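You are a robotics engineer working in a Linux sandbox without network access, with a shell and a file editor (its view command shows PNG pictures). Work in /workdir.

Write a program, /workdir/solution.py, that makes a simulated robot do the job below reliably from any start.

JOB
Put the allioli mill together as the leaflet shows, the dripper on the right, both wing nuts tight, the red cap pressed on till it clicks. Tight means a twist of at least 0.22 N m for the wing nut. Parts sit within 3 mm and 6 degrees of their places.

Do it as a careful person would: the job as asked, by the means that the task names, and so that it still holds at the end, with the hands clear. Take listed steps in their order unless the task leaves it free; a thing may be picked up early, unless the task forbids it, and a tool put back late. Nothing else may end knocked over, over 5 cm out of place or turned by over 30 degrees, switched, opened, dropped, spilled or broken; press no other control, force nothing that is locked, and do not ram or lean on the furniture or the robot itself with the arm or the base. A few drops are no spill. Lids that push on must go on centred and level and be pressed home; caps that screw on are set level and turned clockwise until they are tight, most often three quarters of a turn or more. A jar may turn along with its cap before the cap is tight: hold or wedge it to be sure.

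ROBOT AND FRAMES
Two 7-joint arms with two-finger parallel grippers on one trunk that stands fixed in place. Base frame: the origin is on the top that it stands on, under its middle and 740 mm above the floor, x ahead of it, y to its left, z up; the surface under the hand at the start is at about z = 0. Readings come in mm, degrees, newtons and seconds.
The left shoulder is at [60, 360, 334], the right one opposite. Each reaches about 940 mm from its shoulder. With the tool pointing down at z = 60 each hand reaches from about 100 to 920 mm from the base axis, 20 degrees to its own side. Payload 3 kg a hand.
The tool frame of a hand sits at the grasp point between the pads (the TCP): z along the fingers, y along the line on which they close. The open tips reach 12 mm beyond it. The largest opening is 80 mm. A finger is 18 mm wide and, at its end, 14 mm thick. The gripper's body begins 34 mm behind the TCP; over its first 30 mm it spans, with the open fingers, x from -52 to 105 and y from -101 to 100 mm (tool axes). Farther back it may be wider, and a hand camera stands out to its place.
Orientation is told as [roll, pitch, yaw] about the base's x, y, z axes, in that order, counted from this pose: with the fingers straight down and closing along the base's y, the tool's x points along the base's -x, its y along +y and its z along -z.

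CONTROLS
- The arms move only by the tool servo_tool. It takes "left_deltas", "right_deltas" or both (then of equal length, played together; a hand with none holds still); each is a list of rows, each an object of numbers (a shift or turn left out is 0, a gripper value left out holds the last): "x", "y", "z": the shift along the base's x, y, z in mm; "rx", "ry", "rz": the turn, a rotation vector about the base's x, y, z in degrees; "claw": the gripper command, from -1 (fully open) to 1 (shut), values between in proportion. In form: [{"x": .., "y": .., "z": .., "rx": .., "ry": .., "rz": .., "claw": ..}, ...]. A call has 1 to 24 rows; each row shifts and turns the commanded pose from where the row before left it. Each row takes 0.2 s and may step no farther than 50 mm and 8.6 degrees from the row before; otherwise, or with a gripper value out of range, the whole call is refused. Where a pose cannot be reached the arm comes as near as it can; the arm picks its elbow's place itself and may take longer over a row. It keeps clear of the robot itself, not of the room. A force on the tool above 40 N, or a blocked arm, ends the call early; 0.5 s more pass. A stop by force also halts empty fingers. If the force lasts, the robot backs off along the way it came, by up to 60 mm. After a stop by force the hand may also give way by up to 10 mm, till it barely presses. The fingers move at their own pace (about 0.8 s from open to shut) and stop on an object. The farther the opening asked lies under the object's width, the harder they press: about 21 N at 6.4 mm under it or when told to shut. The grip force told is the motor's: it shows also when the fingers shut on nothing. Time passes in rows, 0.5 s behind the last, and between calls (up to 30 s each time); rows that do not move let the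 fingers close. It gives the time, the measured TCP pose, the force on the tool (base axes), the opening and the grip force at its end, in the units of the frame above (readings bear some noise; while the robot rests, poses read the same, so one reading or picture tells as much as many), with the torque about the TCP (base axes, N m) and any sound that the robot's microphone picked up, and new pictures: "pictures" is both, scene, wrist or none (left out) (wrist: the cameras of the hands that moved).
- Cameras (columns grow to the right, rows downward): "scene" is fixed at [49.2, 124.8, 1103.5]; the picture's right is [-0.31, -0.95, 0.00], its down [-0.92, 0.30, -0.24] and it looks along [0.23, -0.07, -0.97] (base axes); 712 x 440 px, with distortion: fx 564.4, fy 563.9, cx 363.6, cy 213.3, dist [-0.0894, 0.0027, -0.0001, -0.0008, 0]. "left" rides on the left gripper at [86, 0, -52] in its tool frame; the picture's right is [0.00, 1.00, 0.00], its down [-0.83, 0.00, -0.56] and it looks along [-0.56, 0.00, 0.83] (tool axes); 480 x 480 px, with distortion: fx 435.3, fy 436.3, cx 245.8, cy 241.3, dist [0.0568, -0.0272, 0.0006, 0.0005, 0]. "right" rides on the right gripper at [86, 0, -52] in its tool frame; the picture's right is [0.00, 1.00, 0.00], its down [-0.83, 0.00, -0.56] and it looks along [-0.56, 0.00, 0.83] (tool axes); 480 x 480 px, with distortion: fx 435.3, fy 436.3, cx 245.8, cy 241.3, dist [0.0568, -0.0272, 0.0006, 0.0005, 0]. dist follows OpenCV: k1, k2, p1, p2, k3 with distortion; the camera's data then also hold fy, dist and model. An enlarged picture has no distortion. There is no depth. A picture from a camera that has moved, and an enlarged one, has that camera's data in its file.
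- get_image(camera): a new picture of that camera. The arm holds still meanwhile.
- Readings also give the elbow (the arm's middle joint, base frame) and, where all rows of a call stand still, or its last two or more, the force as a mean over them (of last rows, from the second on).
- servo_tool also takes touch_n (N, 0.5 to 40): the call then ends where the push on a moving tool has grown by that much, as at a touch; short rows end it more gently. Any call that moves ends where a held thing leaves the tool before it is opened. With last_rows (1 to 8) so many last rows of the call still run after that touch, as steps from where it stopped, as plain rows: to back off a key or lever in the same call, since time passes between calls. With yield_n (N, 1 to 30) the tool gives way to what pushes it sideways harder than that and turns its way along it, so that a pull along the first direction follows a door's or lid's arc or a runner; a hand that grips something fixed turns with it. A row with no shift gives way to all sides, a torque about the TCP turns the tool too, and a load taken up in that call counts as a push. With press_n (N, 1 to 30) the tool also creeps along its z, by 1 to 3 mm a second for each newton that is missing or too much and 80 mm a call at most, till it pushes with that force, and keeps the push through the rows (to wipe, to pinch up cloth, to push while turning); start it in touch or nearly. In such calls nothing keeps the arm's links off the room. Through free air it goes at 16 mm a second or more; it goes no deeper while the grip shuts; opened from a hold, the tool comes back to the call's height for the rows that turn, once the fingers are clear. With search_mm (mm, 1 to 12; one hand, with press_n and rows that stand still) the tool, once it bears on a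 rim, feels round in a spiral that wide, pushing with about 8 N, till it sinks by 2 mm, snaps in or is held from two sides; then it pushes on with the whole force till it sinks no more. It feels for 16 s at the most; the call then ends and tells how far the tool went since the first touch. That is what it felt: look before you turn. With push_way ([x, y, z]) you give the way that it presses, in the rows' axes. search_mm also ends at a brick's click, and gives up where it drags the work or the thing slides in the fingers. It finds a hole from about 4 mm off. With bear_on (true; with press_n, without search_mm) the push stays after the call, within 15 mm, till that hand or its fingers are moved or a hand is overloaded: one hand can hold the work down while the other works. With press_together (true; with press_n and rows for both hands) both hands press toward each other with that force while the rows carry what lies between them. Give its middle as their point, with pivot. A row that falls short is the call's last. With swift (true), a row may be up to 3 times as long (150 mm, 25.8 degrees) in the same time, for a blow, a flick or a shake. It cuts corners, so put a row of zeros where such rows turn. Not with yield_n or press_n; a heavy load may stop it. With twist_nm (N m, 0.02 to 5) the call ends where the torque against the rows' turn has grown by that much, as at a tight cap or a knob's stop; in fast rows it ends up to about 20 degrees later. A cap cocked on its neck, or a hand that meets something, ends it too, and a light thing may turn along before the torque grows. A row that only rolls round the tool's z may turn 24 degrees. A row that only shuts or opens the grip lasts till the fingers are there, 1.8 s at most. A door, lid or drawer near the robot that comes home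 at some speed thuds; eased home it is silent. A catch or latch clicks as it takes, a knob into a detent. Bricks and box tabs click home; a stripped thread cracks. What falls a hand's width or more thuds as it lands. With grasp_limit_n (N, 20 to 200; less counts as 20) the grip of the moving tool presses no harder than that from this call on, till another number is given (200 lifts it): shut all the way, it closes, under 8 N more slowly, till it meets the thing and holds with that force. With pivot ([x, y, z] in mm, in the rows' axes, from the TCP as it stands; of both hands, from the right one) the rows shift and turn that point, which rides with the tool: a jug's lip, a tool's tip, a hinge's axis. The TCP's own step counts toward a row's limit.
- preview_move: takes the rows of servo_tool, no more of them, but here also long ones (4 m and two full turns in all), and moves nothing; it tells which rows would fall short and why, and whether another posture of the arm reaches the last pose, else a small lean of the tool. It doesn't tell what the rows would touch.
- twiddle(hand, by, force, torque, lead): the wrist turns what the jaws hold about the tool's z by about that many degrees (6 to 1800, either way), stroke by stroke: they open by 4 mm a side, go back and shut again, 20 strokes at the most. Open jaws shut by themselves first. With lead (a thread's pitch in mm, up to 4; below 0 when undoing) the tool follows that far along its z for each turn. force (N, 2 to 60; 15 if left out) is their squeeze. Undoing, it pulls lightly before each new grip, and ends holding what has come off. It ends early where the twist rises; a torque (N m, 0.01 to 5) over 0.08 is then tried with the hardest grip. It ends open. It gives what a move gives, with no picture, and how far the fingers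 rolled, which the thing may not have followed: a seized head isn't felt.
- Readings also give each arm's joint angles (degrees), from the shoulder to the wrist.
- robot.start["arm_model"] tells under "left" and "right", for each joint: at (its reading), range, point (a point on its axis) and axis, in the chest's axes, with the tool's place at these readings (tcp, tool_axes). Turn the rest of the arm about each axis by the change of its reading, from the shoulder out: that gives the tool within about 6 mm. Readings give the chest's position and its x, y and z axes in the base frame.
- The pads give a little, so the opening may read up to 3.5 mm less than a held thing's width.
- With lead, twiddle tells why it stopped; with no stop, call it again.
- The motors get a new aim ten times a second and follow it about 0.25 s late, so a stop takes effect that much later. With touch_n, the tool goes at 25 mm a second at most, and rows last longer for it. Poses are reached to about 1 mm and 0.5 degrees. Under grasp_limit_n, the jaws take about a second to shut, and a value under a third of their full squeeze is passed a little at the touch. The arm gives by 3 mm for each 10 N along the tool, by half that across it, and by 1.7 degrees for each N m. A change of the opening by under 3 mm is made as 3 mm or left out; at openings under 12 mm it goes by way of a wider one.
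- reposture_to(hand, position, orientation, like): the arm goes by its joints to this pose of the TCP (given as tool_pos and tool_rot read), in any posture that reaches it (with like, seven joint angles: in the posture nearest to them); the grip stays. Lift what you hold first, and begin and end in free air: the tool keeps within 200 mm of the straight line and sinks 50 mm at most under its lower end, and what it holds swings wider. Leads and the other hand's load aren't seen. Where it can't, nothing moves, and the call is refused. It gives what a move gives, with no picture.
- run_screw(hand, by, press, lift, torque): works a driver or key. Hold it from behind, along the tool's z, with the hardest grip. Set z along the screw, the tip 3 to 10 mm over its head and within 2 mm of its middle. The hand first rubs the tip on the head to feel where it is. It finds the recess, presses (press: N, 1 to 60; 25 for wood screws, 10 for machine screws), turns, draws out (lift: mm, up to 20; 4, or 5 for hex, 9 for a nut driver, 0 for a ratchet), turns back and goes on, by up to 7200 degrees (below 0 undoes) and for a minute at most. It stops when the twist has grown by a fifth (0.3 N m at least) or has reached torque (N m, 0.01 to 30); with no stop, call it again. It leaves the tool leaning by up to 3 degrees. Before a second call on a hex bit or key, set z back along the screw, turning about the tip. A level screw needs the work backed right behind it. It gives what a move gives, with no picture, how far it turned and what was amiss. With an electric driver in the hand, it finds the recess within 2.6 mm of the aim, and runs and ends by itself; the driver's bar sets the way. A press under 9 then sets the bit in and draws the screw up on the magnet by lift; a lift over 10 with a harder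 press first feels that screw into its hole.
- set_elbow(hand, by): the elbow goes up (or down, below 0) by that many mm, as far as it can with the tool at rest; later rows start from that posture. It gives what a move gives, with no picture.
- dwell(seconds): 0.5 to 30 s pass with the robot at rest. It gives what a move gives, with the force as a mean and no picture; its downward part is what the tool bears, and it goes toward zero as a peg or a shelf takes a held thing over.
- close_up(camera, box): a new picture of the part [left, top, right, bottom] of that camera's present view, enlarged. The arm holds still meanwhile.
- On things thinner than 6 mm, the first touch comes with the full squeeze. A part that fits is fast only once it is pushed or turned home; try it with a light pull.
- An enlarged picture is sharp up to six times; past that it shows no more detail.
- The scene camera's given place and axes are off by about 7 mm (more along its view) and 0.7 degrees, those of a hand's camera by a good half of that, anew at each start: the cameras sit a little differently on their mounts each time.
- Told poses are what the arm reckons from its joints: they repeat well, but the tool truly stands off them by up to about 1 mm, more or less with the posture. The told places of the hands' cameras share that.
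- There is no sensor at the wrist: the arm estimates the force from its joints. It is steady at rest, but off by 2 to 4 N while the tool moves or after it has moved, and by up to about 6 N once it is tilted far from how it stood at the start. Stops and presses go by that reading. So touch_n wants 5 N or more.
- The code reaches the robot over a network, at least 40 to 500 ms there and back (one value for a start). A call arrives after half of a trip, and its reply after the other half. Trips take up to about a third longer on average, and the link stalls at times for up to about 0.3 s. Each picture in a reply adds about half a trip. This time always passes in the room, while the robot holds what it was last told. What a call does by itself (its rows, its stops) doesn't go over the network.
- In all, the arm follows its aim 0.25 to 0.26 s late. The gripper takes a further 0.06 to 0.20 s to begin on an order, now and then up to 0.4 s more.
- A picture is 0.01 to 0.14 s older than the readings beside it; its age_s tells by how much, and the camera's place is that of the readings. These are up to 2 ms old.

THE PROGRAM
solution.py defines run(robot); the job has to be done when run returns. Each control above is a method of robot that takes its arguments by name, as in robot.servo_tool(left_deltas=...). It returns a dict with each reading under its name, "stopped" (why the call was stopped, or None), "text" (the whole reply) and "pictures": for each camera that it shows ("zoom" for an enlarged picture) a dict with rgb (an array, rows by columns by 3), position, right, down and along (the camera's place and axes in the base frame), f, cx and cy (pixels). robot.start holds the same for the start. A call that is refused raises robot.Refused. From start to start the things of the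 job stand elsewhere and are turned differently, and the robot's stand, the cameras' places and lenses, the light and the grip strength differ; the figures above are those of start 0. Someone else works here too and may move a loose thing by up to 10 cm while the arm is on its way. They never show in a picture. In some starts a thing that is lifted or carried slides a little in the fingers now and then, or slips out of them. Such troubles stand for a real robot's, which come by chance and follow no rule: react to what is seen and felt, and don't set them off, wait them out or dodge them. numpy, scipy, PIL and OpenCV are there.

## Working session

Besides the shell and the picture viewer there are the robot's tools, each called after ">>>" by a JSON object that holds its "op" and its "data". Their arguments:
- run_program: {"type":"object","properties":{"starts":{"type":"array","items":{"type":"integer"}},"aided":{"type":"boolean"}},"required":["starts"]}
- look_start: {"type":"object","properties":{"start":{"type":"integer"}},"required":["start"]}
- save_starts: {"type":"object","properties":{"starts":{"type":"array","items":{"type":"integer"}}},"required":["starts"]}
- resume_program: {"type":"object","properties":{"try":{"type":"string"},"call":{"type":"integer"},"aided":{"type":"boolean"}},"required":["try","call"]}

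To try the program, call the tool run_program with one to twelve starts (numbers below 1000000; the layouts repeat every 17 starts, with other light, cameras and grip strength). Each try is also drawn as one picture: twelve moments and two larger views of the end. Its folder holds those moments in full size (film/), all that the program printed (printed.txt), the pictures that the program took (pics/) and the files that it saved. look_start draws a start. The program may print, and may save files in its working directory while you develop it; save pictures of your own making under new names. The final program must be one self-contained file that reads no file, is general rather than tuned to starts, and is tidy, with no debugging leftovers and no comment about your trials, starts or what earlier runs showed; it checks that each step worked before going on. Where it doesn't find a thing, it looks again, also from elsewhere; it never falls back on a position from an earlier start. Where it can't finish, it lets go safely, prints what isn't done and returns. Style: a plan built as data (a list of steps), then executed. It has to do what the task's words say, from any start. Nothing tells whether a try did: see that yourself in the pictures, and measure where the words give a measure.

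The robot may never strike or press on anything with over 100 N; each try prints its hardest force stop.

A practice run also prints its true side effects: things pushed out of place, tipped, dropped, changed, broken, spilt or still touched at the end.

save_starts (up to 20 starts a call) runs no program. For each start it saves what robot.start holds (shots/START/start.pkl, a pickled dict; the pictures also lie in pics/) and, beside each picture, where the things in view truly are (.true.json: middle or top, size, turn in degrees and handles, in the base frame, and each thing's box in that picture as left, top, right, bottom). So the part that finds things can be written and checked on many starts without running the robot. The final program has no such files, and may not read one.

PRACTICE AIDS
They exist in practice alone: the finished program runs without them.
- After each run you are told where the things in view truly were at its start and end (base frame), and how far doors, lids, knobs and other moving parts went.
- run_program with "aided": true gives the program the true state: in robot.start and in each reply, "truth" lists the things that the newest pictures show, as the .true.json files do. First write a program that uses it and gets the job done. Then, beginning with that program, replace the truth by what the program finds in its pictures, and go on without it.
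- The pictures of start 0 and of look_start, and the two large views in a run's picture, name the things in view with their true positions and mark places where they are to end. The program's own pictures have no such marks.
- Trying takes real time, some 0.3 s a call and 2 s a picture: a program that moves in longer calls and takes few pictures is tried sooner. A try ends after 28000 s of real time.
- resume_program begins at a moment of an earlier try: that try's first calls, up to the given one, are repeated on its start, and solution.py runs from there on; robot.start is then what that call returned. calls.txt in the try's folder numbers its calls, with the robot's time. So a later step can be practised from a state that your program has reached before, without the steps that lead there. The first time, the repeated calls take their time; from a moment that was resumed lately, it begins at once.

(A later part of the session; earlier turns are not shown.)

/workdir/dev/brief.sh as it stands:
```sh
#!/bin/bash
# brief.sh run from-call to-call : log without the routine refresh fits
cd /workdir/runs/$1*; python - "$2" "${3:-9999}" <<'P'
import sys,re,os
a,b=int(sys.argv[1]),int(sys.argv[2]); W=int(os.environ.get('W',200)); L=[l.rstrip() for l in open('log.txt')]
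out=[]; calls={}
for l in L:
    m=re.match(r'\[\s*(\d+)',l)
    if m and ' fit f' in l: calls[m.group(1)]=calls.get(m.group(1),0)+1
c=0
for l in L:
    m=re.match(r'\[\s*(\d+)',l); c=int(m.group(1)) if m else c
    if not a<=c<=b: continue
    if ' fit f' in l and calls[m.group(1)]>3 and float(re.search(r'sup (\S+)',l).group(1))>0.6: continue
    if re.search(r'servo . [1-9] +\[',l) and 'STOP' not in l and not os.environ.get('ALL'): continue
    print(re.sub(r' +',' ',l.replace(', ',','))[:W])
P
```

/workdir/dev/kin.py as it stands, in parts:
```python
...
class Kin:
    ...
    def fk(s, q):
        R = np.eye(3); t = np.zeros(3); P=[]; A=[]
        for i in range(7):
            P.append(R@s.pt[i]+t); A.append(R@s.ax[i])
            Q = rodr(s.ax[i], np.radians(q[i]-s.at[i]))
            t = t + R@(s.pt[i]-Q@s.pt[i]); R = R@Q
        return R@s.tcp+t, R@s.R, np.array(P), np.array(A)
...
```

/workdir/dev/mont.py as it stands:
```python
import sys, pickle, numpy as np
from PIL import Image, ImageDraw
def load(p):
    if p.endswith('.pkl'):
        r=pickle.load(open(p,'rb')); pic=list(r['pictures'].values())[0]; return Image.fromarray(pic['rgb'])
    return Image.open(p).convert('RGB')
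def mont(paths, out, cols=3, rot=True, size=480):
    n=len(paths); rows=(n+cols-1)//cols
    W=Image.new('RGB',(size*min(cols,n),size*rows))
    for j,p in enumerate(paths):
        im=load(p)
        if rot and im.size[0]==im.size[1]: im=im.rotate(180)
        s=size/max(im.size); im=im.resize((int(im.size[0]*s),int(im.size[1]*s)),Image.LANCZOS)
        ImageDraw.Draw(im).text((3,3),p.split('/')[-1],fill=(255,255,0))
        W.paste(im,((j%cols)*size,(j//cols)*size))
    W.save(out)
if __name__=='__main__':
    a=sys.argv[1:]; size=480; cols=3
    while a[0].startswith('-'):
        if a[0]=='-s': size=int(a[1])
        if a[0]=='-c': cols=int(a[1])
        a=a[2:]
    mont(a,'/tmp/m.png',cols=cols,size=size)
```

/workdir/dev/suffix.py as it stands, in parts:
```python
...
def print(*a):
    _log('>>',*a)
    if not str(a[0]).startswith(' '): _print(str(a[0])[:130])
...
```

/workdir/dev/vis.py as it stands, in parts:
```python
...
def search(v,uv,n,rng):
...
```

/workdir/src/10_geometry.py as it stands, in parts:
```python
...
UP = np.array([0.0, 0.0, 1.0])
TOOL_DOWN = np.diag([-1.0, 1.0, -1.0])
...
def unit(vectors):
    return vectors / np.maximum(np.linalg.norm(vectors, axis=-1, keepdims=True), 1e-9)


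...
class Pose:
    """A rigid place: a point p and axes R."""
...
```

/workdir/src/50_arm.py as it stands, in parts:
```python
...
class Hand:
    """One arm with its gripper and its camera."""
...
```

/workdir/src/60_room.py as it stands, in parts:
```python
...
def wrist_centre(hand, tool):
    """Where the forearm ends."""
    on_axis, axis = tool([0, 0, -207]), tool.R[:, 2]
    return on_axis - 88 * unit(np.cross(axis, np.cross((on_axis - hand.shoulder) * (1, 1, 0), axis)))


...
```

```bash
cd /workdir; W=230 ALL=1 dev/brief.sh 030_start125 388 452 | cut -c1-230
```

```text
[389 689] servo r 16 [380.1,-298.1,410.2] [0.3,34.2,-0.2] F [-0.8,-0.6,2.1] Mz -0.16 op 28.9 [16,-19,-8,125,4,107,10]
[390 689] fit f134 HOLDER p [415.0,-209.5,0.0] yaw -98.8 tilt 0.0 d [0.0,-0.1,0.0] [0.0,0.0,-0.2] sup 0.89 n 303
[390 689] fit f135 CRANK p [320.6,-387.6,0.0] yaw -96.4 tilt 0.0 d [0.1,-0.4,0.0] [0.0,0.0,-0.4] sup 0.77 n 404
[390 689] fit f136 CAP p [138.9,-267.0,0.0] yaw 0.0 tilt 0.0 d [0.1,-0.0,0.0] [0.0,0.0,0.0] sup 0.83 n 151
[392 691] servo r 1 [380.1,-297.9,410.0] [0.3,34.2,-0.1] F [-0.9,-0.4,2.1] Mz -0.14 op 34.8
[393 693] servo r 11 [345.6,-373.5,74.9] [-0.3,42.0,-60.3] F [-0.3,-0.1,1.5] Mz -0.12 op 34.8 [3,10,-18,154,38,56,11]
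[393 693] approach ('crank','right','pinch',1,'yaw',-60,'lean',42,'open',35,'room 20.4 strain 0.00') 1.3s
[394 693] fit f137 CRANK p [320.9,-386.9,0.0] yaw -96.3 tilt 0.0 d [-0.8,0.3,0.0] [0.0,0.0,0.1] sup 0.73 n 244
[395 695] servo r 5 {'touch_n': 8.0} [340.4,-360.2,59.0] [-0.3,41.9,-60.2] F [-0.2,-0.9,2.4] Mz -0.08 op 34.8
[396 697] servo r 8 {'touch_n': 8.0} [326.2,-338.2,30.4] [-0.2,41.9,-60.2] F [-0.1,-0.3,0.9] Mz -0.22 op 34.8
[397 697] fit f138 CRANK p [320.9,-386.9,0.0] yaw -96.4 tilt 0.0 d [0.0,-0.0,0.0] [0.0,0.0,-0.1] sup 0.79 n 96
[398 699] servo r 1 [326.0,-337.0,30.6] [-0.2,41.9,-60.2] F [-0.5,0.0,1.5] Mz -0.25 op 18.1
[399 700] servo r 3 [326.2,-337.2,42.5] [-0.2,41.9,-60.2] F [0.5,-1.1,-0.3] Mz -0.17 op 18.1
[401 702] servo r 6 [405.3,-349.1,44.7] [-0.2,41.9,-60.2] F [-1.0,-1.3,1.5] Mz -0.34 op 18.1
[403 702] fit f139 CRANK p [400.7,-398.0,14.8] yaw -96.9 tilt 1.2 d [-0.6,0.7,0.7] [0.8,-0.9,-0.5] sup 0.50 n 93
[403 702] fit f140 CRANK p [404.9,-398.8,15.0] yaw -94.2 tilt 8.4 d [2.2,3.9,0.9] [0.8,-8.4,2.5] sup 0.82 n 55
[403 702] fit f141 CRANK p [407.9,-398.5,15.0] yaw -91.5 tilt 8.8 d [1.3,2.8,0.0] [0.7,-0.3,2.8] sup 0.65 n 112
[404 704] servo r 6 {'touch_n': 6.0} [402.7,-351.8,35.9] [-2.8,49.0,-62.5] F [-0.5,-0.1,-0.1] Mz -0.05 op 18.1 STOP stopped in row 6 (right hand): touch
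[405 705] servo r 1 [402.8,-351.8,35.9] [-2.8,49.0,-62.5] F [-0.4,-0.2,0.1] Mz -0.06 op 35.1
[406 706] servo r 2 [407.9,-361.5,45.8] [-2.8,49.0,-62.5] F [-1.0,0.3,0.8] Mz -0.29 op 35.1
[407 707] servo r 2 [425.5,-390.3,75.1] [-2.8,48.9,-62.5] F [-0.5,0.0,0.3] Mz -0.3 op 35.1
[409 710] servo r 11 [379.6,-298.9,409.9] [0.1,34.0,-0.1] F [-0.4,-1.1,1.4] Mz -0.26 op 35.1 [15,-19,-7,126,4,107,10]
[410 710] fit f142 HOLDER p [414.8,-209.5,0.0] yaw -98.5 tilt 0.0 d [0.0,-0.2,0.0] [0.0,0.0,0.3] sup 0.90 n 303
[410 710] fit f143 CRANK p [395.9,-402.0,0.0] yaw -98.5 tilt 0.0 d [3.7,-4.2,0.0] [0.0,0.0,-7.0] sup 0.77 n 387
[410 710] fit f144 CAP p [138.8,-267.3,0.0] yaw 0.0 tilt 0.0 d [-0.1,-0.2,0.0] [0.0,0.0,0.0] sup 0.82 n 151
[412 712] servo r 1 [379.6,-297.8,409.9] [0.1,34.1,-0.1] F [-0.5,-2.0,2.1] Mz -0.31 op 38.1
[413 715] servo r 15 [395.6,-401.4,74.5] [-0.2,0.1,81.7] F [0.0,0.2,1.2] Mz -0.14 op 38.1 [24,4,-28,166,10,10,-96]
[413 715] approach ('crank','right','pinch',0,'yaw',82,'lean',0,'open',38,'room 20.2 strain 0.00') 1.9s
[414 715] fit f145 CRANK p [395.1,-400.5,0.0] yaw -99.6 tilt 0.0 d [-1.4,-1.1,0.0] [0.0,0.0,-1.2] sup 0.85 n 359
[415 717] servo r 5 {'touch_n': 8.0} [394.9,-400.7,54.4] [-0.2,0.0,80.6] F [-1.0,-0.7,1.3] Mz -0.07 op 38.1
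[416 720] servo r 9 {'touch_n': 8.0} [394.4,-399.9,13.8] [-0.2,0.1,80.7] F [-1.3,-1.8,0.8] Mz -0.18 op 38.1 [1,19,1,161,36,-1,-114]
[417 720] fit f146 CRANK p [395.8,-399.7,0.0] yaw -100.0 tilt 0.0 d [-0.9,0.6,0.0] [0.0,0.0,-0.3] sup 0.82 n 209
[418 720] servo r 1 [396.0,-399.8,14.0] [0.3,0.1,80.1] F [-0.4,-0.6,1.2] Mz -0.08 op 38.1
[419 722] servo r 1 [396.0,-399.8,13.9] [0.3,0.1,80.1] F [-0.5,-0.4,1.4] Mz -0.07 op 21.5
[420 723] servo r 3 [395.8,-399.1,26.0] [0.3,0.1,80.1] F [-1.4,0.7,0.4] Mz 0.01 op 21.5
[422 728] servo r 24 [299.9,1.4,229.3] [0.3,0.2,90.1] F [-0.8,-1.1,0.7] Mz -0.19 op 21.5 [49,-11,8,147,2,44,-35]
[425 730] servo r 3 [300.7,3.9,217.0] [0.3,-0.3,91.1] F [0.5,-0.8,2.2] Mz -0.06 op 21.5
[426 732] servo r 14 {'touch_n': 6.0} [300.8,3.8,204.9] [0.3,-0.3,91.1] F [-0.4,-0.9,3.7] Mz -0.02 op 21.5 [49,-7,8,148,2,39,-36] STOP stopped in row 8 (right hand): touch
[426 732] >> short 12.1
[427 734] servo r 5 {'press_n': 10} [300.9,4.0,204.9] [0.3,-0.3,91.1] F [-1.7,-2.6,10.3] Mz -0.02 op 21.5
[428 751] servo r 2 {'press_n': 10,'search_mm': 3} [300.4,3.5,203.9] [0.6,-0.3,92.3] F [-0.5,-1.2,9.0] Mz -0.12 op 21.5 the right tool went since the first touch: [-0.8,-0.6,-1.0]
[429 752] servo r 4 [299.2,3.8,223.9] [0.6,-0.3,91.3] F [0.9,-0.2,-1.3] Mz -0.15 op 21.5
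[431 752] fit f154 BEATER p [300.2,2.3,37.0] yaw -88.4 tilt 0.0 d [-0.1,-0.6,0.0] [0.0,0.0,0.4] sup 0.60 n 393
[432 754] servo r 2 [300.0,4.0,216.9] [0.1,-0.2,91.4] F [0.0,-0.6,1.0] Mz -0.11 op 21.5
[433 756] servo r 14 {'touch_n': 6.0} [300.4,4.1,204.6] [0.1,-0.2,91.4] F [-0.6,-1.3,2.0] Mz -0.18 op 21.5 [48,-7,9,148,2,39,-36] STOP stopped in row 8 (right hand): touch
[433 756] >> short 11.7
[434 758] servo r 5 {'press_n': 10} [300.6,4.3,204.6] [0.1,-0.3,91.4] F [-1.7,-0.1,8.7] Mz -0.15 op 21.5
[435 774] servo r 2 {'press_n': 10,'search_mm': 3} [299.7,3.3,203.9] [-0.6,-0.7,91.0] F [1.0,-1.6,7.8] Mz 0.01 op 21.5 the right tool went since the first touch: [-0.9,-1.2,-0.9]
[436 776] servo r 4 [299.3,3.5,224.3] [0.0,-0.6,91.8] F [-0.2,-1.2,0.6] Mz -0.13 op 21.5
[439 777] servo r 2 [299.7,3.5,216.4] [0.0,0.3,92.3] F [0.7,-0.5,1.6] Mz -0.15 op 21.5
[440 780] servo r 14 {'touch_n': 6.0} [299.9,3.4,203.9] [0.0,0.3,92.3] F [-0.7,-0.4,2.2] Mz -0.06 op 21.5 [47,-7,10,148,2,39,-37] STOP stopped in row 10 (right hand): touch
[440 780] >> short 11.2
[441 781] servo r 5 {'press_n': 10} [300.1,3.7,203.8] [0.0,0.2,92.4] F [-1.8,-2.2,8.8] Mz -0.04 op 21.5
[442 798] servo r 2 {'press_n': 10,'search_mm': 3} [299.9,2.5,203.0] [-0.1,0.0,90.9] F [-0.1,-2.6,10.2] Mz -0.06 op 21.5 the right tool went since the first touch: [-0.1,-1.3,-0.9]
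[443 800] servo r 5 [299.8,2.1,223.3] [0.0,0.1,91.9] F [-0.1,-2.1,-0.2] Mz 0.09 op 21.5
[443 800] >> crank: the crank does not go into its place
[443 800] RECOVER; last text: []
[444 800] servo r 1 [299.8,2.1,223.2] [0.0,0.1,91.9] F [0.1,-2.0,-0.1] Mz 0.1 op 21.5
[445 802] servo r 4 {'touch_n': 15.0} [299.1,2.3,235.0] [0.0,0.1,91.9] F [0.9,-0.1,0.6] Mz 0.0 op 21.5
[445 802] TRUTH []
[447 803] servo r 4 [299.7,4.2,227.1] [0.0,0.1,91.9] F [-1.3,0.2,1.7] Mz -0.09 op 21.5
[450 805] servo r 2 [299.6,3.2,216.4] [-0.1,-0.3,100.5] F [-0.5,-0.5,0.5] Mz -0.12 op 21.5
[451 806] servo r 1 [299.6,2.6,216.6] [0.0,0.2,100.4] F [0.2,-0.5,1.5] Mz -0.11 op 21.5
[452 809] servo r 14 {'touch_n': 6.0} [299.8,2.8,194.0] [0.0,0.2,100.4] F [0.9,0.5,0.6] Mz -0.11 op 21.5 [46,-6,11,149,2,37,-45] STOP stopped in row 14 (right hand): touch
[452 809] >> short 1.4
```

```bash
cd /workdir; W=200 dev/brief.sh 030_start120 370 385; grep -E "^\[.*\] >> [a-z ]*$" runs/030_start120/log.txt
```

```text
[370 831] fit f131 LID p [300.5,-37.0,152.9] yaw -89.9 tilt 0.3 d [-0.6,0.9,-0.2] [0.1,-0.2,-0.0] sup 0.88 n 237
[370 831] >> CHECK [ 0.9 0.6 -0.2] 0.3 -0.1
[370 831] TRUE [([301.0,-36.0],153.0,2.0,0)]
[370 831] >> crank
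[372 836] servo r 16 [380.3,-302.2,410.3] [-0.1,34.2,-0.1] F [-0.9,-2.1,-1.7] Mz -0.07 op 28.5 [-1,-19,8,125,6,108,5]
[373 836] fit f132 HOLDER p [431.0,-214.6,0.0] yaw -117.1 tilt 0.0 d [-0.1,0.1,0.0] [0.0,0.0,0.1] sup 0.90 n 291
[373 836] fit f133 CRANK p [332.2,-425.0,0.0] yaw -97.8 tilt 0.0 d [-0.1,0.2,0.0] [0.0,0.0,-0.0] sup 0.85 n 401
[373 836] fit f134 CAP p [224.9,-325.8,0.0] yaw 0.0 tilt 0.0 d [0.2,0.2,0.0] [0.0,0.0,0.0] sup 0.81 n 151
[376 842] servo r 11 [353.8,-372.5,86.3] [-0.1,15.2,14.9] F [-1.0,-1.2,0.5] Mz 0.08 op 34.5 [-5,-2,3,165,-8,32,-9]
[376 842] approach ('crank','right','pinch',1,'yaw',15,'lean',15,'open',35,'room 20.4 strain 0.00') 1.9s
[377 842] fit f135 CRANK p [332.2,-425.0,0.0] yaw -97.8 tilt 0.0 d [0.0,0.0,0.0] [0.0,0.0,-0.0] sup 0.00 n 385
[377 842] >> crank: the crank is not where it was
[377 842] RECOVER; last text: []
[377 842] TRUTH []
[379 847] servo r 11 [379.7,-301.5,410.3] [-0.5,33.8,0.0] F [1.6,-2.1,-0.9] Mz -0.26 op 34.5 [0,-19,7,126,5,108,5]
[380 847] fit f136 HOLDER p [430.9,-214.8,0.0] yaw -117.5 tilt 0.0 d [0.2,0.1,0.0] [0.0,0.0,-0.3] sup 0.94 n 293
[380 847] fit f137 CRANK p [332.2,-425.0,0.0] yaw -97.8 tilt 0.0 d [0.0,-0.0,0.0] [0.0,0.0,0.0] sup 0.00 n 401
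[380 847] fit f138 CAP p [224.9,-326.0,0.0] yaw 0.0 tilt 0.0 d [-0.0,-0.2,0.0] [0.0,0.0,0.0] sup 0.81 n 151
[380 847] seek crank [([280.7,-452.4,0.0],-81,np.float32(0.83))] 0.2s
[383 853] servo r 11 [301.4,-410.9,81.6] [0.0,30.1,-15.3] F [-1.2,-1.5,-2.6] Mz 0.15 op 34.5 [-10,0,-2,163,2,47,1]
[383 853] approach ('crank','right','pinch',1,'yaw',-15,'lean',30,'open',35,'room 20.7 strain 0.03') 1.9s
[384 853] fit f139 CRANK p [280.2,-452.2,0.0] yaw -80.9 tilt 0.0 d [-0.2,-0.5,0.0] [0.0,0.0,-0.2] sup 0.76 n 376
[385 856] servo r 5 {'touch_n': 8.0} [292.1,-408.9,64.5] [-0.1,30.0,-15.3] F [1.1,-2.8,-1.4] Mz 0.05 op 34.5
[ 32    62] >> mortar
[ 58   109] >> splash ring
[ 80   148] >> bridge
[105   190] >> left wing nut
[157   292] >> left nut tight
[196   437] >> right wing nut
[241   516] >> right nut tight
[274   654] >> beater
[302   703] >> dripper
[324   743] >> dripper lid
[370   831] >> crank
[423   921] >> red cap
```

```bash
cd /workdir; grep -E "^\[(42[4]|431|438|449|45[3-9]) " runs/030_start125/log.txt | cut -c1-200; grep "TRUE" runs/030_start125/log.txt | tail -5;  python - <<'P'
import pickle,glob
for f in sorted(glob.glob('/workdir/runs/030_start125/f1[3-6]*.pkl')):
    d=pickle.load(open(f,'rb'))
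    if d['shape'] in('CRANK','BEATER'): print(f[-8:],d['shape'],[(t['name'][-6:],t['centre'],t['yaw'],t['tilt']) for t in d['truth'] if t['name'] in('green crank','beater')])
P
cd runs/030_start125; python ../../dev/mont.py -s 600 -c 2 f141*.jpg f150*.jpg f162*.jpg f149*.jpg
```

```text
[424   728]   fit f147 CRANK p [300.1, -0.6, 216.6] yaw -89.8 tilt 0.4 d [-2.0, -0.3, 1.2] [-0.0, 0.3, 0.2] sup 0.67 n 352
[424   728]   fit f148 CRANK p [300.1, -0.4, 216.5] yaw -89.6 tilt 0.2 d [-1.8, -0.2, 1.1] [0.1, 0.1, 0.4] sup 0.86 n 175
[424   728]   fit f149 CRANK p [300.2, -0.7, 216.6] yaw -89.7 tilt 0.4 d [-0.3, -0.0, 0.1] [-0.1, 0.2, -0.1] sup 0.66 n 352
[424   728]   fit f150 BEATER p [300.8, 2.1, 37.0] yaw -88.8 tilt 0.0 d [-0.6, 0.5, 0.0] [0.0, 0.0, 1.2] sup 0.63 n 390
[431   752]   fit f151 CRANK p [299.3, 2.3, 211.1] yaw -88.2 tilt 0.5 d [0.4, 0.1, -0.1] [0.2, 0.3, 0.4] sup 0.69 n 352
[431   752]   fit f152 CRANK p [299.3, 2.3, 211.1] yaw -88.2 tilt 0.4 d [0.3, 0.1, -0.1] [0.0, -0.1, 0.4] sup 0.87 n 175
[431   752]   fit f153 CRANK p [299.3, 2.3, 211.1] yaw -88.2 tilt 0.5 d [0.0, -0.0, -0.0] [0.2, 0.3, 0.0] sup 0.69 n 352
[431   752]   fit f154 BEATER p [300.2, 2.3, 37.0] yaw -88.4 tilt 0.0 d [-0.1, -0.6, 0.0] [0.0, 0.0, 0.4] sup 0.60 n 393
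[438   776]   fit f155 CRANK p [299.7, 2.2, 211.6] yaw -87.6 tilt 0.7 d [0.1, -0.2, 0.2] [0.1, -0.5, 0.1] sup 0.72 n 352
[438   776]   fit f156 CRANK p [299.6, 2.0, 211.8] yaw -87.7 tilt 0.7 d [-0.1, -0.1, 0.3] [-0.1, -0.5, 0.0] sup 0.90 n 175
[438   776]   fit f157 CRANK p [299.7, 2.2, 211.6] yaw -87.6 tilt 0.7 d [0.2, -0.1, -0.2] [0.1, -0.0, 0.1] sup 0.72 n 352
[438   776]   fit f158 BEATER p [300.1, 2.2, 37.0] yaw -87.3 tilt 0.0 d [0.0, -0.1, 0.0] [0.0, 0.0, 1.1] sup 0.61 n 393
[449   803]   fit f159 CRANK p [300.0, 2.5, 214.6] yaw -87.7 tilt 0.2 d [-0.2, 0.1, 0.1] [-0.1, 0.1, -0.2] sup 0.68 n 352
[449   803]   fit f160 CRANK p [299.9, 2.6, 214.6] yaw -87.5 tilt 0.1 d [-0.1, 0.2, 0.1] [0.0, -0.1, 0.0] sup 0.85 n 175
[449   803]   fit f161 CRANK p [300.0, 2.4, 214.6] yaw -87.7 tilt 0.2 d [-0.2, -0.1, 0.0] [-0.1, 0.3, -0.2] sup 0.68 n 352
[449   803]   fit f162 BEATER p [300.3, 1.0, 37.0] yaw -79.2 tilt 0.0 d [1.2, 0.2, 0.0] [0.0, 0.0, 8.2] sup 0.86 n 371
[453   810]     servo r 2  [300.7, 2.6, 193.6] [0.0, 0.2, 84.9] F [-0.2, -0.5, 0.5] Mz -0.03 op 21.5   
[454   811]     servo r 1  [300.4, 2.7, 193.6] [0.0, 0.2, 89.6] F [-1.5, -0.8, 1.0] Mz -0.11 op 21.5   
[455   812]     servo r 1  [300.4, 2.6, 193.6] [0.0, 0.2, 89.6] F [-1.2, -0.9, 1.3] Mz -0.12 op 38.5   
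[456   813]     servo r 2  [300.1, 2.3, 208.7] [0.0, 0.2, 89.6] F [-0.9, -1.6, 0.3] Mz -0.04 op 38.5   
[457   814]     servo r 2  [299.9, 3.2, 254.0] [0.0, 0.2, 89.5] F [-0.1, -1.3, -0.7] Mz -0.24 op 38.5   
[458   814]   fit f163 CRANK p [300.5, 2.2, 180.3] yaw -90.1 tilt 6.2 d [-1.2, 0.1, 0.3] [0.0, -6.2, -0.0] sup 0.89 n 331
[458   814] >>    CHECK [0.1 1.2 0.3] 6.2 -0.0
[458   814]   TRUE [([301.0, 25.0], 174.0, -90.0, 7)]
[458   814] >> red cap
[311   584]   TRUE [([301.0, 0.0], 37.0, -65.0, 0)]
[339   618]   TRUE [([300.0, -36.0], 98.0, -99.0, 0)]
[387   685]   TRUE [([301.0, -35.0], 153.0, 12.0, 0)]
[458   814]   TRUE [([301.0, 25.0], 174.0, -90.0, 7)]
[531   877]   TRUE [([301.0, 0.0], 191.0, -74.0, 0)]
f135.pkl CRANK [('beater', [301.0, 0.0, 119.0], -65.0, 0), (' crank', [323.0, -365.0, 20.0], -96.0, 0)]
f137.pkl CRANK [('beater', [301.0, 0.0, 119.0], -65.0, 0), (' crank', [323.0, -365.0, 20.0], -96.0, 0)]
f138.pkl CRANK [('beater', [301.0, 0.0, 119.0], -65.0, 0), (' crank', [323.0, -365.0, 20.0], -96.0, 0)]
f139.pkl CRANK [('beater', [301.0, 0.0, 119.0], -65.0, 0), (' crank', [403.0, -376.0, 34.0], -97.0, 0)]
f140.pkl CRANK [('beater', [301.0, 0.0, 119.0], -65.0, 0), (' crank', [403.0, -376.0, 34.0], -97.0, 0)]
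f141.pkl CRANK [('beater', [301.0, 0.0, 119.0], -65.0, 0), (' crank', [403.0, -376.0, 34.0], -97.0, 0)]
f143.pkl CRANK [('beater', [301.0, 0.0, 119.0], -65.0, 0), (' crank', [399.0, -379.0, 20.0], -100.0, 0)]
f145.pkl CRANK [('beater', [301.0, 0.0, 119.0], -65.0, 0), (' crank', [399.0, -379.0, 20.0], -100.0, 0)]
f146.pkl CRANK [('beater', [301.0, 0.0, 119.0], -65.0, 0), (' crank', [399.0, -379.0, 20.0], -100.0, 0)]
f147.pkl CRANK [('beater', [301.0, 0.0, 119.0], -65.0, 0), (' crank', [300.0, 22.0, 236.0], -89.0, 0)]
f148.pkl CRANK [('beater', [301.0, 0.0, 119.0], -65.0, 0), (' crank', [300.0, 22.0, 236.0], -89.0, 0)]
f149.pkl CRANK [('beater', [301.0, 0.0, 119.0], -65.0, 0), (' crank', [300.0, 22.0, 236.0], -89.0, 0)]
f150.pkl BEATER [('beater', [301.0, 0.0, 119.0], -65.0, 0), (' crank', [300.0, 22.0, 236.0], -89.0, 0)]
f151.pkl CRANK [('beater', [300.0, 0.0, 119.0], -65.0, 0), (' crank', [299.0, 25.0, 230.0], -88.0, 1)]
f152.pkl CRANK [('beater', [300.0, 0.0, 119.0], -65.0, 0), (' crank', [299.0, 25.0, 230.0], -88.0, 1)]
f153.pkl CRANK [('beater', [300.0, 0.0, 119.0], -65.0, 0), (' crank', [299.0, 25.0, 230.0], -88.0, 1)]
f154.pkl BEATER [('beater', [300.0, 0.0, 119.0], -65.0, 0), (' crank', [299.0, 25.0, 230.0], -88.0, 1)]
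f155.pkl CRANK [('beater', [300.0, 0.0, 119.0], -66.0, 0), (' crank', [299.0, 24.0, 231.0], -88.0, 1)]
f156.pkl CRANK [('beater', [300.0, 0.0, 119.0], -66.0, 0), (' crank', [299.0, 24.0, 231.0], -88.0, 1)]
f157.pkl CRANK [('beater', [300.0, 0.0, 119.0], -66.0, 0), (' crank', [299.0, 24.0, 231.0], -88.0, 1)]
f158.pkl BEATER [('beater', [300.0, 0.0, 119.0], -66.0, 0), (' crank', [299.0, 24.0, 231.0], -88.0, 1)]
f159.pkl CRANK [('beater', [300.0, -1.0, 119.0], -79.0, 0), (' crank', [299.0, 25.0, 234.0], -88.0, 0)]
f160.pkl CRANK [('beater', [300.0, -1.0, 119.0], -79.0, 0), (' crank', [299.0, 25.0, 234.0], -88.0, 0)]
f161.pkl CRANK [('beater', [300.0, -1.0, 119.0], -79.0, 0), (' crank', [299.0, 25.0, 234.0], -88.0, 0)]
f162.pkl BEATER [('beater', [300.0, -1.0, 119.0], -79.0, 0), (' crank', [299.0, 25.0, 234.0], -88.0, 0)]
f163.pkl CRANK [('beater', [301.0, 0.0, 119.0], -90.0, 0), (' crank', [301.0, 25.0, 198.0], -90.0, 7)]
```

View /tmp/m.png

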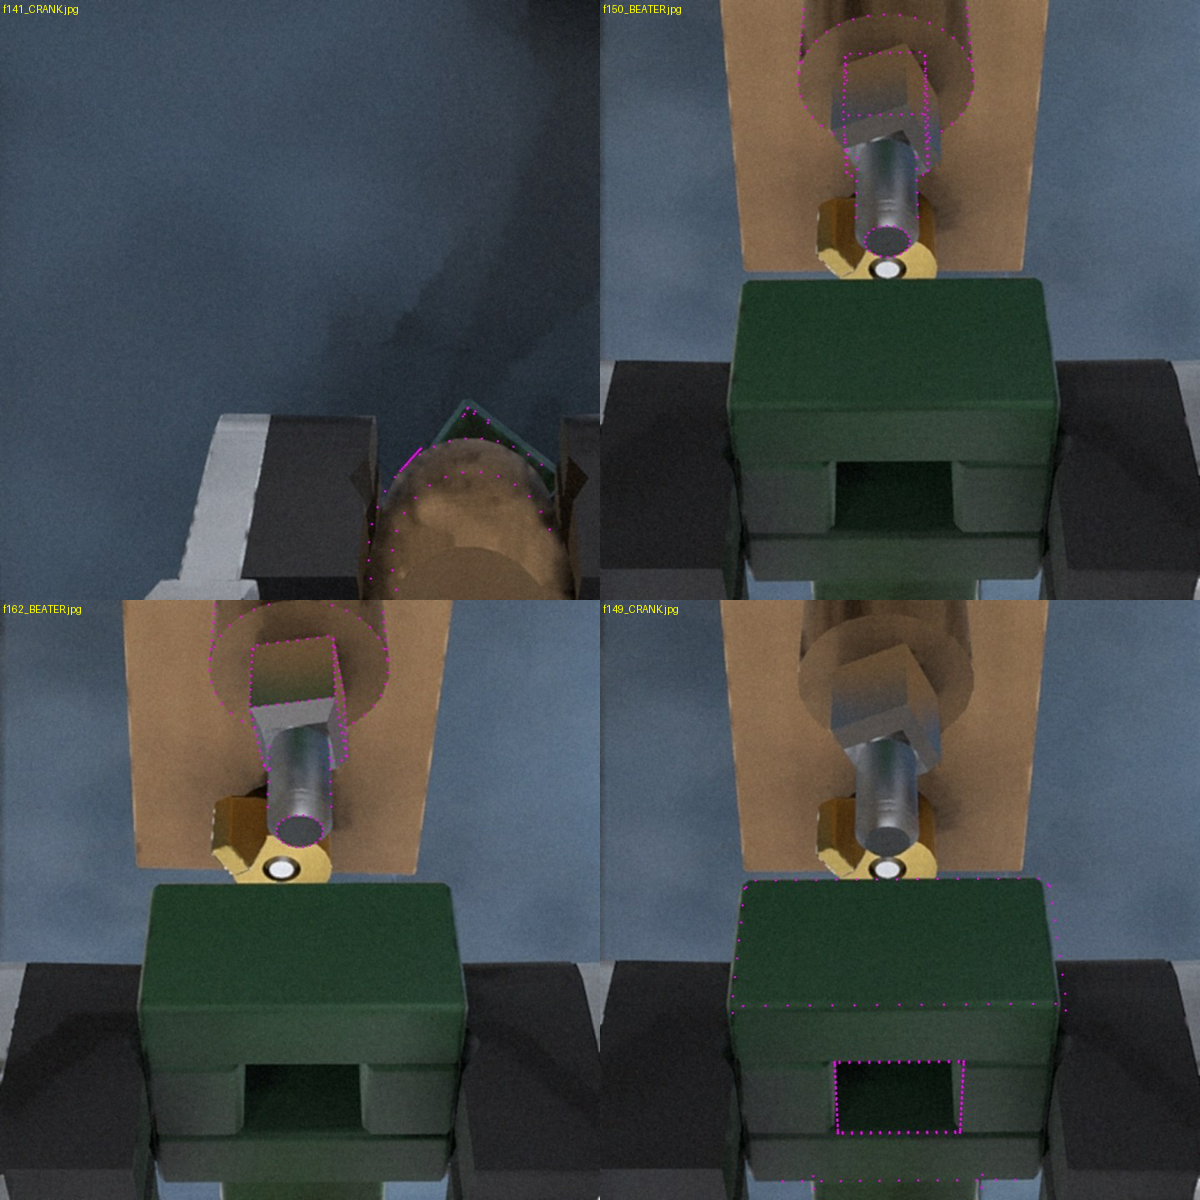

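```bash
cd /workdir; cat dev/kin.py | head -50; cat dev/lib.py; cat dev/ed.py; python - <<'P'
import pickle,numpy as np
s=pickle.load(open('/workdir/shots/0/start.pkl','rb'))
for k,v in s['arm_model']['right'].items(): print(k,np.round(v,2).tolist())
P
```

```text
import numpy as np
from scipy.spatial.transform import Rotation as Rot
def rodr(a, t):
    K = np.array([[0,-a[2],a[1]],[a[2],0,-a[0]],[-a[1],a[0],0]])
    return np.eye(3)+np.sin(t)*K+(1-np.cos(t))*K@K
class Kin:
    def __init__(s, start, hand):
        m = start['arm_model'][hand]
        C = np.array(start['chest axes'],float).T; c = np.array(start['chest position'],float)
        s.at = np.array(m['at']); s.lim = np.array(m['range'])
        s.pt = np.array(m['point'])@C.T+c; s.ax = np.array(m['axis'])@C.T
        s.ax /= np.linalg.norm(s.ax,axis=1)[:,None]
        s.tcp = C@np.array(m['tcp'])+c; s.R = C@np.array(m['tool_axes']).T
    def fk(s, q):
        R = np.eye(3); t = np.zeros(3); P=[]; A=[]
        for i in range(7):
            P.append(R@s.pt[i]+t); A.append(R@s.ax[i])
            Q = rodr(s.ax[i], np.radians(q[i]-s.at[i]))
            t = t + R@(s.pt[i]-Q@s.pt[i]); R = R@Q
        return R@s.tcp+t, R@s.R, np.array(P), np.array(A)
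    def jac(s,q):
        p,R,P,A = s.fk(q)
        return p,R,np.vstack([np.cross(A,p-P).T/300., A.T])
    def ik(s, p, R, q, margin=3, iters=60, center=0.0):
        q=np.array(q,float); lo=s.lim[:,0]+margin; hi=s.lim[:,1]-margin
        for _ in range(iters):
            p1,R1,J=s.jac(q)
            e=np.r_[(p-p1)/300., Rot.from_matrix(R@R1.T).as_rotvec()]
            if np.linalg.norm(e)<1e-4: return q,True
            free=np.ones(7,bool)
            for k in range(4):
                Jf=J*free
                dq=np.degrees(Jf.T@np.linalg.solve(Jf@Jf.T+1e-4*np.eye(6),e))
                dq*=min(1,15/max(1e-9,abs(dq).max()))
                bad=((q<=lo)&(dq<0))|((q>=hi)&(dq>0))
                if not (bad&free).any(): break
                free&=~bad
            q=np.clip(q+dq,lo,hi)
        return q,False
import glob, pickle, time, sys
for _f in sorted(glob.glob('/workdir/src/*.py')): exec(compile(open(_f).read(),_f,'exec'))
def loadview(f, mount=np.zeros(6), hand=None):
    r=pickle.load(open(f,'rb')); k,pic=list(r['pictures'].items())[0]; hand=hand or k; st=r['state']
    tool=Pose(st[hand+'_tool_pos'],Rotation.from_euler('xyz',st[hand+'_tool_rot'],degrees=True).as_matrix()@TOOL_DOWN)
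    v=View(pic,mount,finger_places(tool,st[hand+'_opening'])); v.truth=r.get('truth'); v.tool=tool
    return v
def overlay(view, items, scale=2, crop=None, blockers=()):
    im=cv2.resize(view.rgb.astype(np.uint8),None,fx=scale,fy=scale,interpolation=cv2.INTER_CUBIC)
    for shape,pose,*rest in items:
        s=Sight(view,shape,lambda c:view.camera.inverse()@pose,blockers,rest[0] if rest else -1); _,px,_=s.trace(None)
        for u in px: cv2.circle(im,tuple(np.round(((u+0.5)*scale-0.5)*4).astype(int)),4,(255,0,255),-1,cv2.LINE_AA,2)
    return np.ascontiguousarray(im[::-1,::-1])
def sheet(ims,cols=3,size=480,out='/tmp/m.png'):
    rows=(len(ims)+cols-1)//cols; W=np.zeros((rows*size,min(cols,len(ims))*size,3),np.uint8)
    for j,im in enumerate(ims):
        s=size/max(im.shape[:2]); im=cv2.resize(np.ascontiguousarray(im),None,fx=s,fy=s,interpolation=cv2.INTER_AREA)[:size,:size]
        W[(j//cols)*size:(j//cols)*size+im.shape[0],(j%cols)*size:(j%cols)*size+im.shape[1]]=im
    cv2.imwrite(out,W[...,::-1])
TRUE={'small yellow mortar':MORTAR,'splash ring':RING,'mill bridge':BRIDGE,'amber oil dripper':DRIPPER,'dripper lid':LID,'beater':BEATER,'green crank':CRANK,'wing nut':NUT,'red hub cap':CAP,'allioli mill leaflet':LEAFLET,'beater holder':HOLDER}
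def true_pose(th):
    p=Pose.upright(*th['centre'][:2],th['foot_top_z'][0],th['yaw'])
    return p.nudged([23.9,0,0,0,0,0]) if th['name']=='green crank' else p
def rawview(raw,folder):
    f,pic,mount,p,Rm,op=raw; pic=dict(pic); pic['rgb']=cv2.imread(folder+'/'+f)[...,::-1]
    v=View(pic,mount,finger_places(Pose(p,Rm),op)); v.tool=Pose(p,Rm); v.opening=op; return v
def shape_of(n):
    v=globals()[n]; return v.shape if isinstance(v,Kind) else v
def loadfit(f):
    import os
    d=pickle.load(open(f,'rb')); fo=os.path.dirname(f) or '.'
    d['views']=[rawview(r,fo) for r in d['views']]; d['name']=d['shape']; d['shape']=shape_of(d['shape']); d['pose']=Pose(*d['pose'])
    d['blockers']=[(shape_of(n),Pose(p,Rm)) for n,p,Rm in d['blockers'] if n!='x']; d['about']=d['about'] and Pose(*d['about']); return d
def refit(d,**k):
    a=dict(views=d['views'],shape=d['shape'],pose=d['pose'],spread=d['spread'],blockers=d['blockers'],sunk=d['sunk'],about=d['about']); a.update(k); return fit(**a)
def truth_of(d,word): return [(t['centre'],t['yaw'],t['tilt'],t['foot_top_z']) for t in d['truth'] or [] if word in t['name']]
def sub(p,a,b):
    p='/workdir/'+p; s=open(p).read(); assert s.count(a)==1,(p,a,s.count(a)); open(p,'w').write(s.replace(a,b))
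def between(p,a,b,new):
    p='/workdir/'+p; s=open(p).read(); i=s.index(a); j=s.index(b,i) if b else len(s); open(p,'w').write(s[:i]+new+s[j:])
G,S,P,V,A,R,K,L='src/10_geometry.py src/20_solids.py src/30_parts.py src/40_vision.py src/50_arm.py src/60_room.py src/70_skills.py src/80_plan.py'.split()
at [17.75, 6.56, 4.77, 101.92, -0.57, 71.54, 22.64]
range [[-164.0, 164.0], [-99.0, 99.0], [-164.0, 164.0], [6.0, 174.0], [-164.0, 164.0], [-33.0, 179.0], [-209.0, 119.0]]
point [[60.0, -360.0, 0.0], [60.0, -360.0, 0.0], [94.4, -349.0, 314.0], [170.1, -317.6, 304.6], [530.6, -167.9, 261.3], [530.6, -167.9, 261.3], [611.8, -133.9, 154.3]]
axis [[0.0, 0.0, 1.0], [-0.3, 0.95, 0.0], [0.11, 0.03, 0.99], [-0.38, 0.92, 0.01], [0.88, 0.37, -0.32], [-0.39, 0.92, 0.0], [0.0, 0.0, -1.0]]Traceback (most recent call last):
  File "<stdin>", line 3, in <module>
    return _wrapfunc(a, 'round', decimals=decimals, out=out)
    return _wrapit(obj, method, *args, **kwds)
    result = getattr(arr, method)(*args, **kwds)
numpy._core._exceptions._UFuncOutputCastingError: Cannot cast ufunc 'multiply' output from dtype('float64') to dtype('bool') with casting rule 'same_kind'
```

```bash
cd /workdir; cat > dev/armfit.py <<'E'
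exec(open('/workdir/dev/lib.py').read()); exec(open('/workdir/dev/kin.py').read())
st=pickle.load(open('/workdir/shots/0/start.pkl','rb'))
class Fk: start=st
H={n[0]:Hand(Fk,n) for n in('left','right')}; KK={n[0]:Kin(st,n) for n in('left','right')}
def arm(hand,tool):
    on_axis,axis=tool([0,0,-207]),tool.R[:,2]
    wrist=on_axis
    for _ in range(3):
        reach=wrist-hand.shoulder; d=np.linalg.norm(reach); along=reach/d
        up=unit(UP-along[2]*along)
        bend=np.arccos(np.clip((393**2+d*d-327**2)/(2*393*d),-1,1))+np.radians(12)
        fore=np.cos(bend)*along-np.sin(bend)*up
        left=unit(np.cross(fore,axis)+0.3*np.cross(unit(reach*(1,1,0)),axis))
        if left@np.cross(UP,along)<0: left=-left
        wrist=on_axis-88*np.cross(axis,left)
    return wrist,left,fore
rows=[]
for f in glob.glob('/workdir/runs/030*/log.txt'):
    for l in open(f):
        m=re.search(r'servo ([lr]) \d+ .*?(\[[-\d., ]+\]) (\[[-\d., ]+\]) F .* op \S+ (\[[-\d, ]+\])',l)
        if m:
            h=m.group(1); q=np.array(eval(m.group(4)),float); p,Rm,Pn,An=KK[h].fk(q)
            tool=Pose(eval(m.group(2)),Rotation.from_euler('xyz',eval(m.group(3)),degrees=True).as_matrix()@TOOL_DOWN)
            if tool.p[2]>100: continue
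            w,left,fore=arm(H[h],tool)
            rows.append((np.linalg.norm(wrist_centre(H[h],tool)-Pn[5]),np.linalg.norm(w-Pn[5]),np.linalg.norm(w+80*left-Pn[5]-80*An[5]),np.linalg.norm(wrist_centre(H[h],tool)+80*unit(np.cross((tool([0,0,-207])-H[h].shoulder)*(1,1,0),tool.R[:,2]))-Pn[5]-80*An[5]),np.degrees(np.arccos(fore@An[4])),*q,*tool.p))
rows=np.array(rows); print(len(rows)); print(np.percentile(rows[:,:5],[50,75,90,97,100],axis=0).round(0))
np.set_printoptions(suppress=True,linewidth=200); print(rows[np.argsort(-rows[:,3])[:14]].round(0))
E
python dev/armfit.py
```

```text
129
[[ 16.   9.  13.  22.   4.]
 [ 24.  19.  25.  33. 175.]
 [ 38.  28.  37.  49. 179.]
 [ 59.  36.  48.  81. 180.]
 [ 78.  48.  65. 107. 180.]]
[[  78.   22.   31.  107.    3.  -10.   17.   -4.  155.   56.   47.    8.  349. -357.   31.]
 [  72.   22.   27.   95.    2.   -9.   22.   -4.  141.   50.   53.   18.  440. -369.   44.]
 [  63.   18.   24.   86.    2.  -12.   10.   -9.  154.   44.   54.   15.  360. -396.   75.]
 [  62.   39.   49.   81.  163.   40.   57.   33.   89.  -67.   48.  108.  362. -272.   17.]
 [  59.   35.   49.   80.  171.   51.   48.   17.  100.  -59.   27.   82.  328. -271.   26.]
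 [  59.   19.   23.   77.    2.    3.   10.  -18.  154.   38.   56.   11.  346. -374.   75.]
 [  53.   33.   47.   75.  170.   48.   40.   22.  106.  -55.   30.   80.  310. -262.   83.]
 [  56.   35.   45.   74.  162.   38.   51.   37.   94.  -64.   52.  108.  342. -272.   73.]
 [  55.   19.   25.   74.    2.    0.   19.    4.  144.  -41.   43.  -19.  442. -374.   41.]
 [  53.   25.   30.   67.    3.    8.   13.   12.  161.  -37.   36.   -3.  303. -287.   27.]
 [  42.   43.   59.   58.    2.    1.   19.    1.  161.   36.   -1. -114.  394. -400.   14.]
 [  41.    3.    4.   55.  175.   17.   16.  -19.  161.  -24.   43.  -10.  274.  426.   28.]
 [  42.   20.   26.   55.    2.   -7.   16.    0.  153.  -32.   23.  -22.  420. -401.   30.]
 [  37.    8.    9.   48.  177.   19.    9.  -18.  157.  -20.   55.  -11.  309.  405.   73.]]
```

```bash
cd /workdir; ls runs/030_start126/film | head -20; python - <<'P'
import cv2
exec(open('/workdir/dev/lib.py').read())
im=cv2.imread('/workdir/start0/pics/000_scene.png'); print(im.shape)
P
python dev/mont.py -s 712 -c 2 $(ls runs/030_start126/film/* | sed -n '2p;3p;7p;9p')
```

```text
00_0s.png
01_29s.png
02_71s.png
03_94s.png
04_119s.png
05_149s.png
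06_215s.png
07_272s.png
08_338s.png
09_428s.png
10_590s.png
11_687s.png
(440, 712, 3)
```

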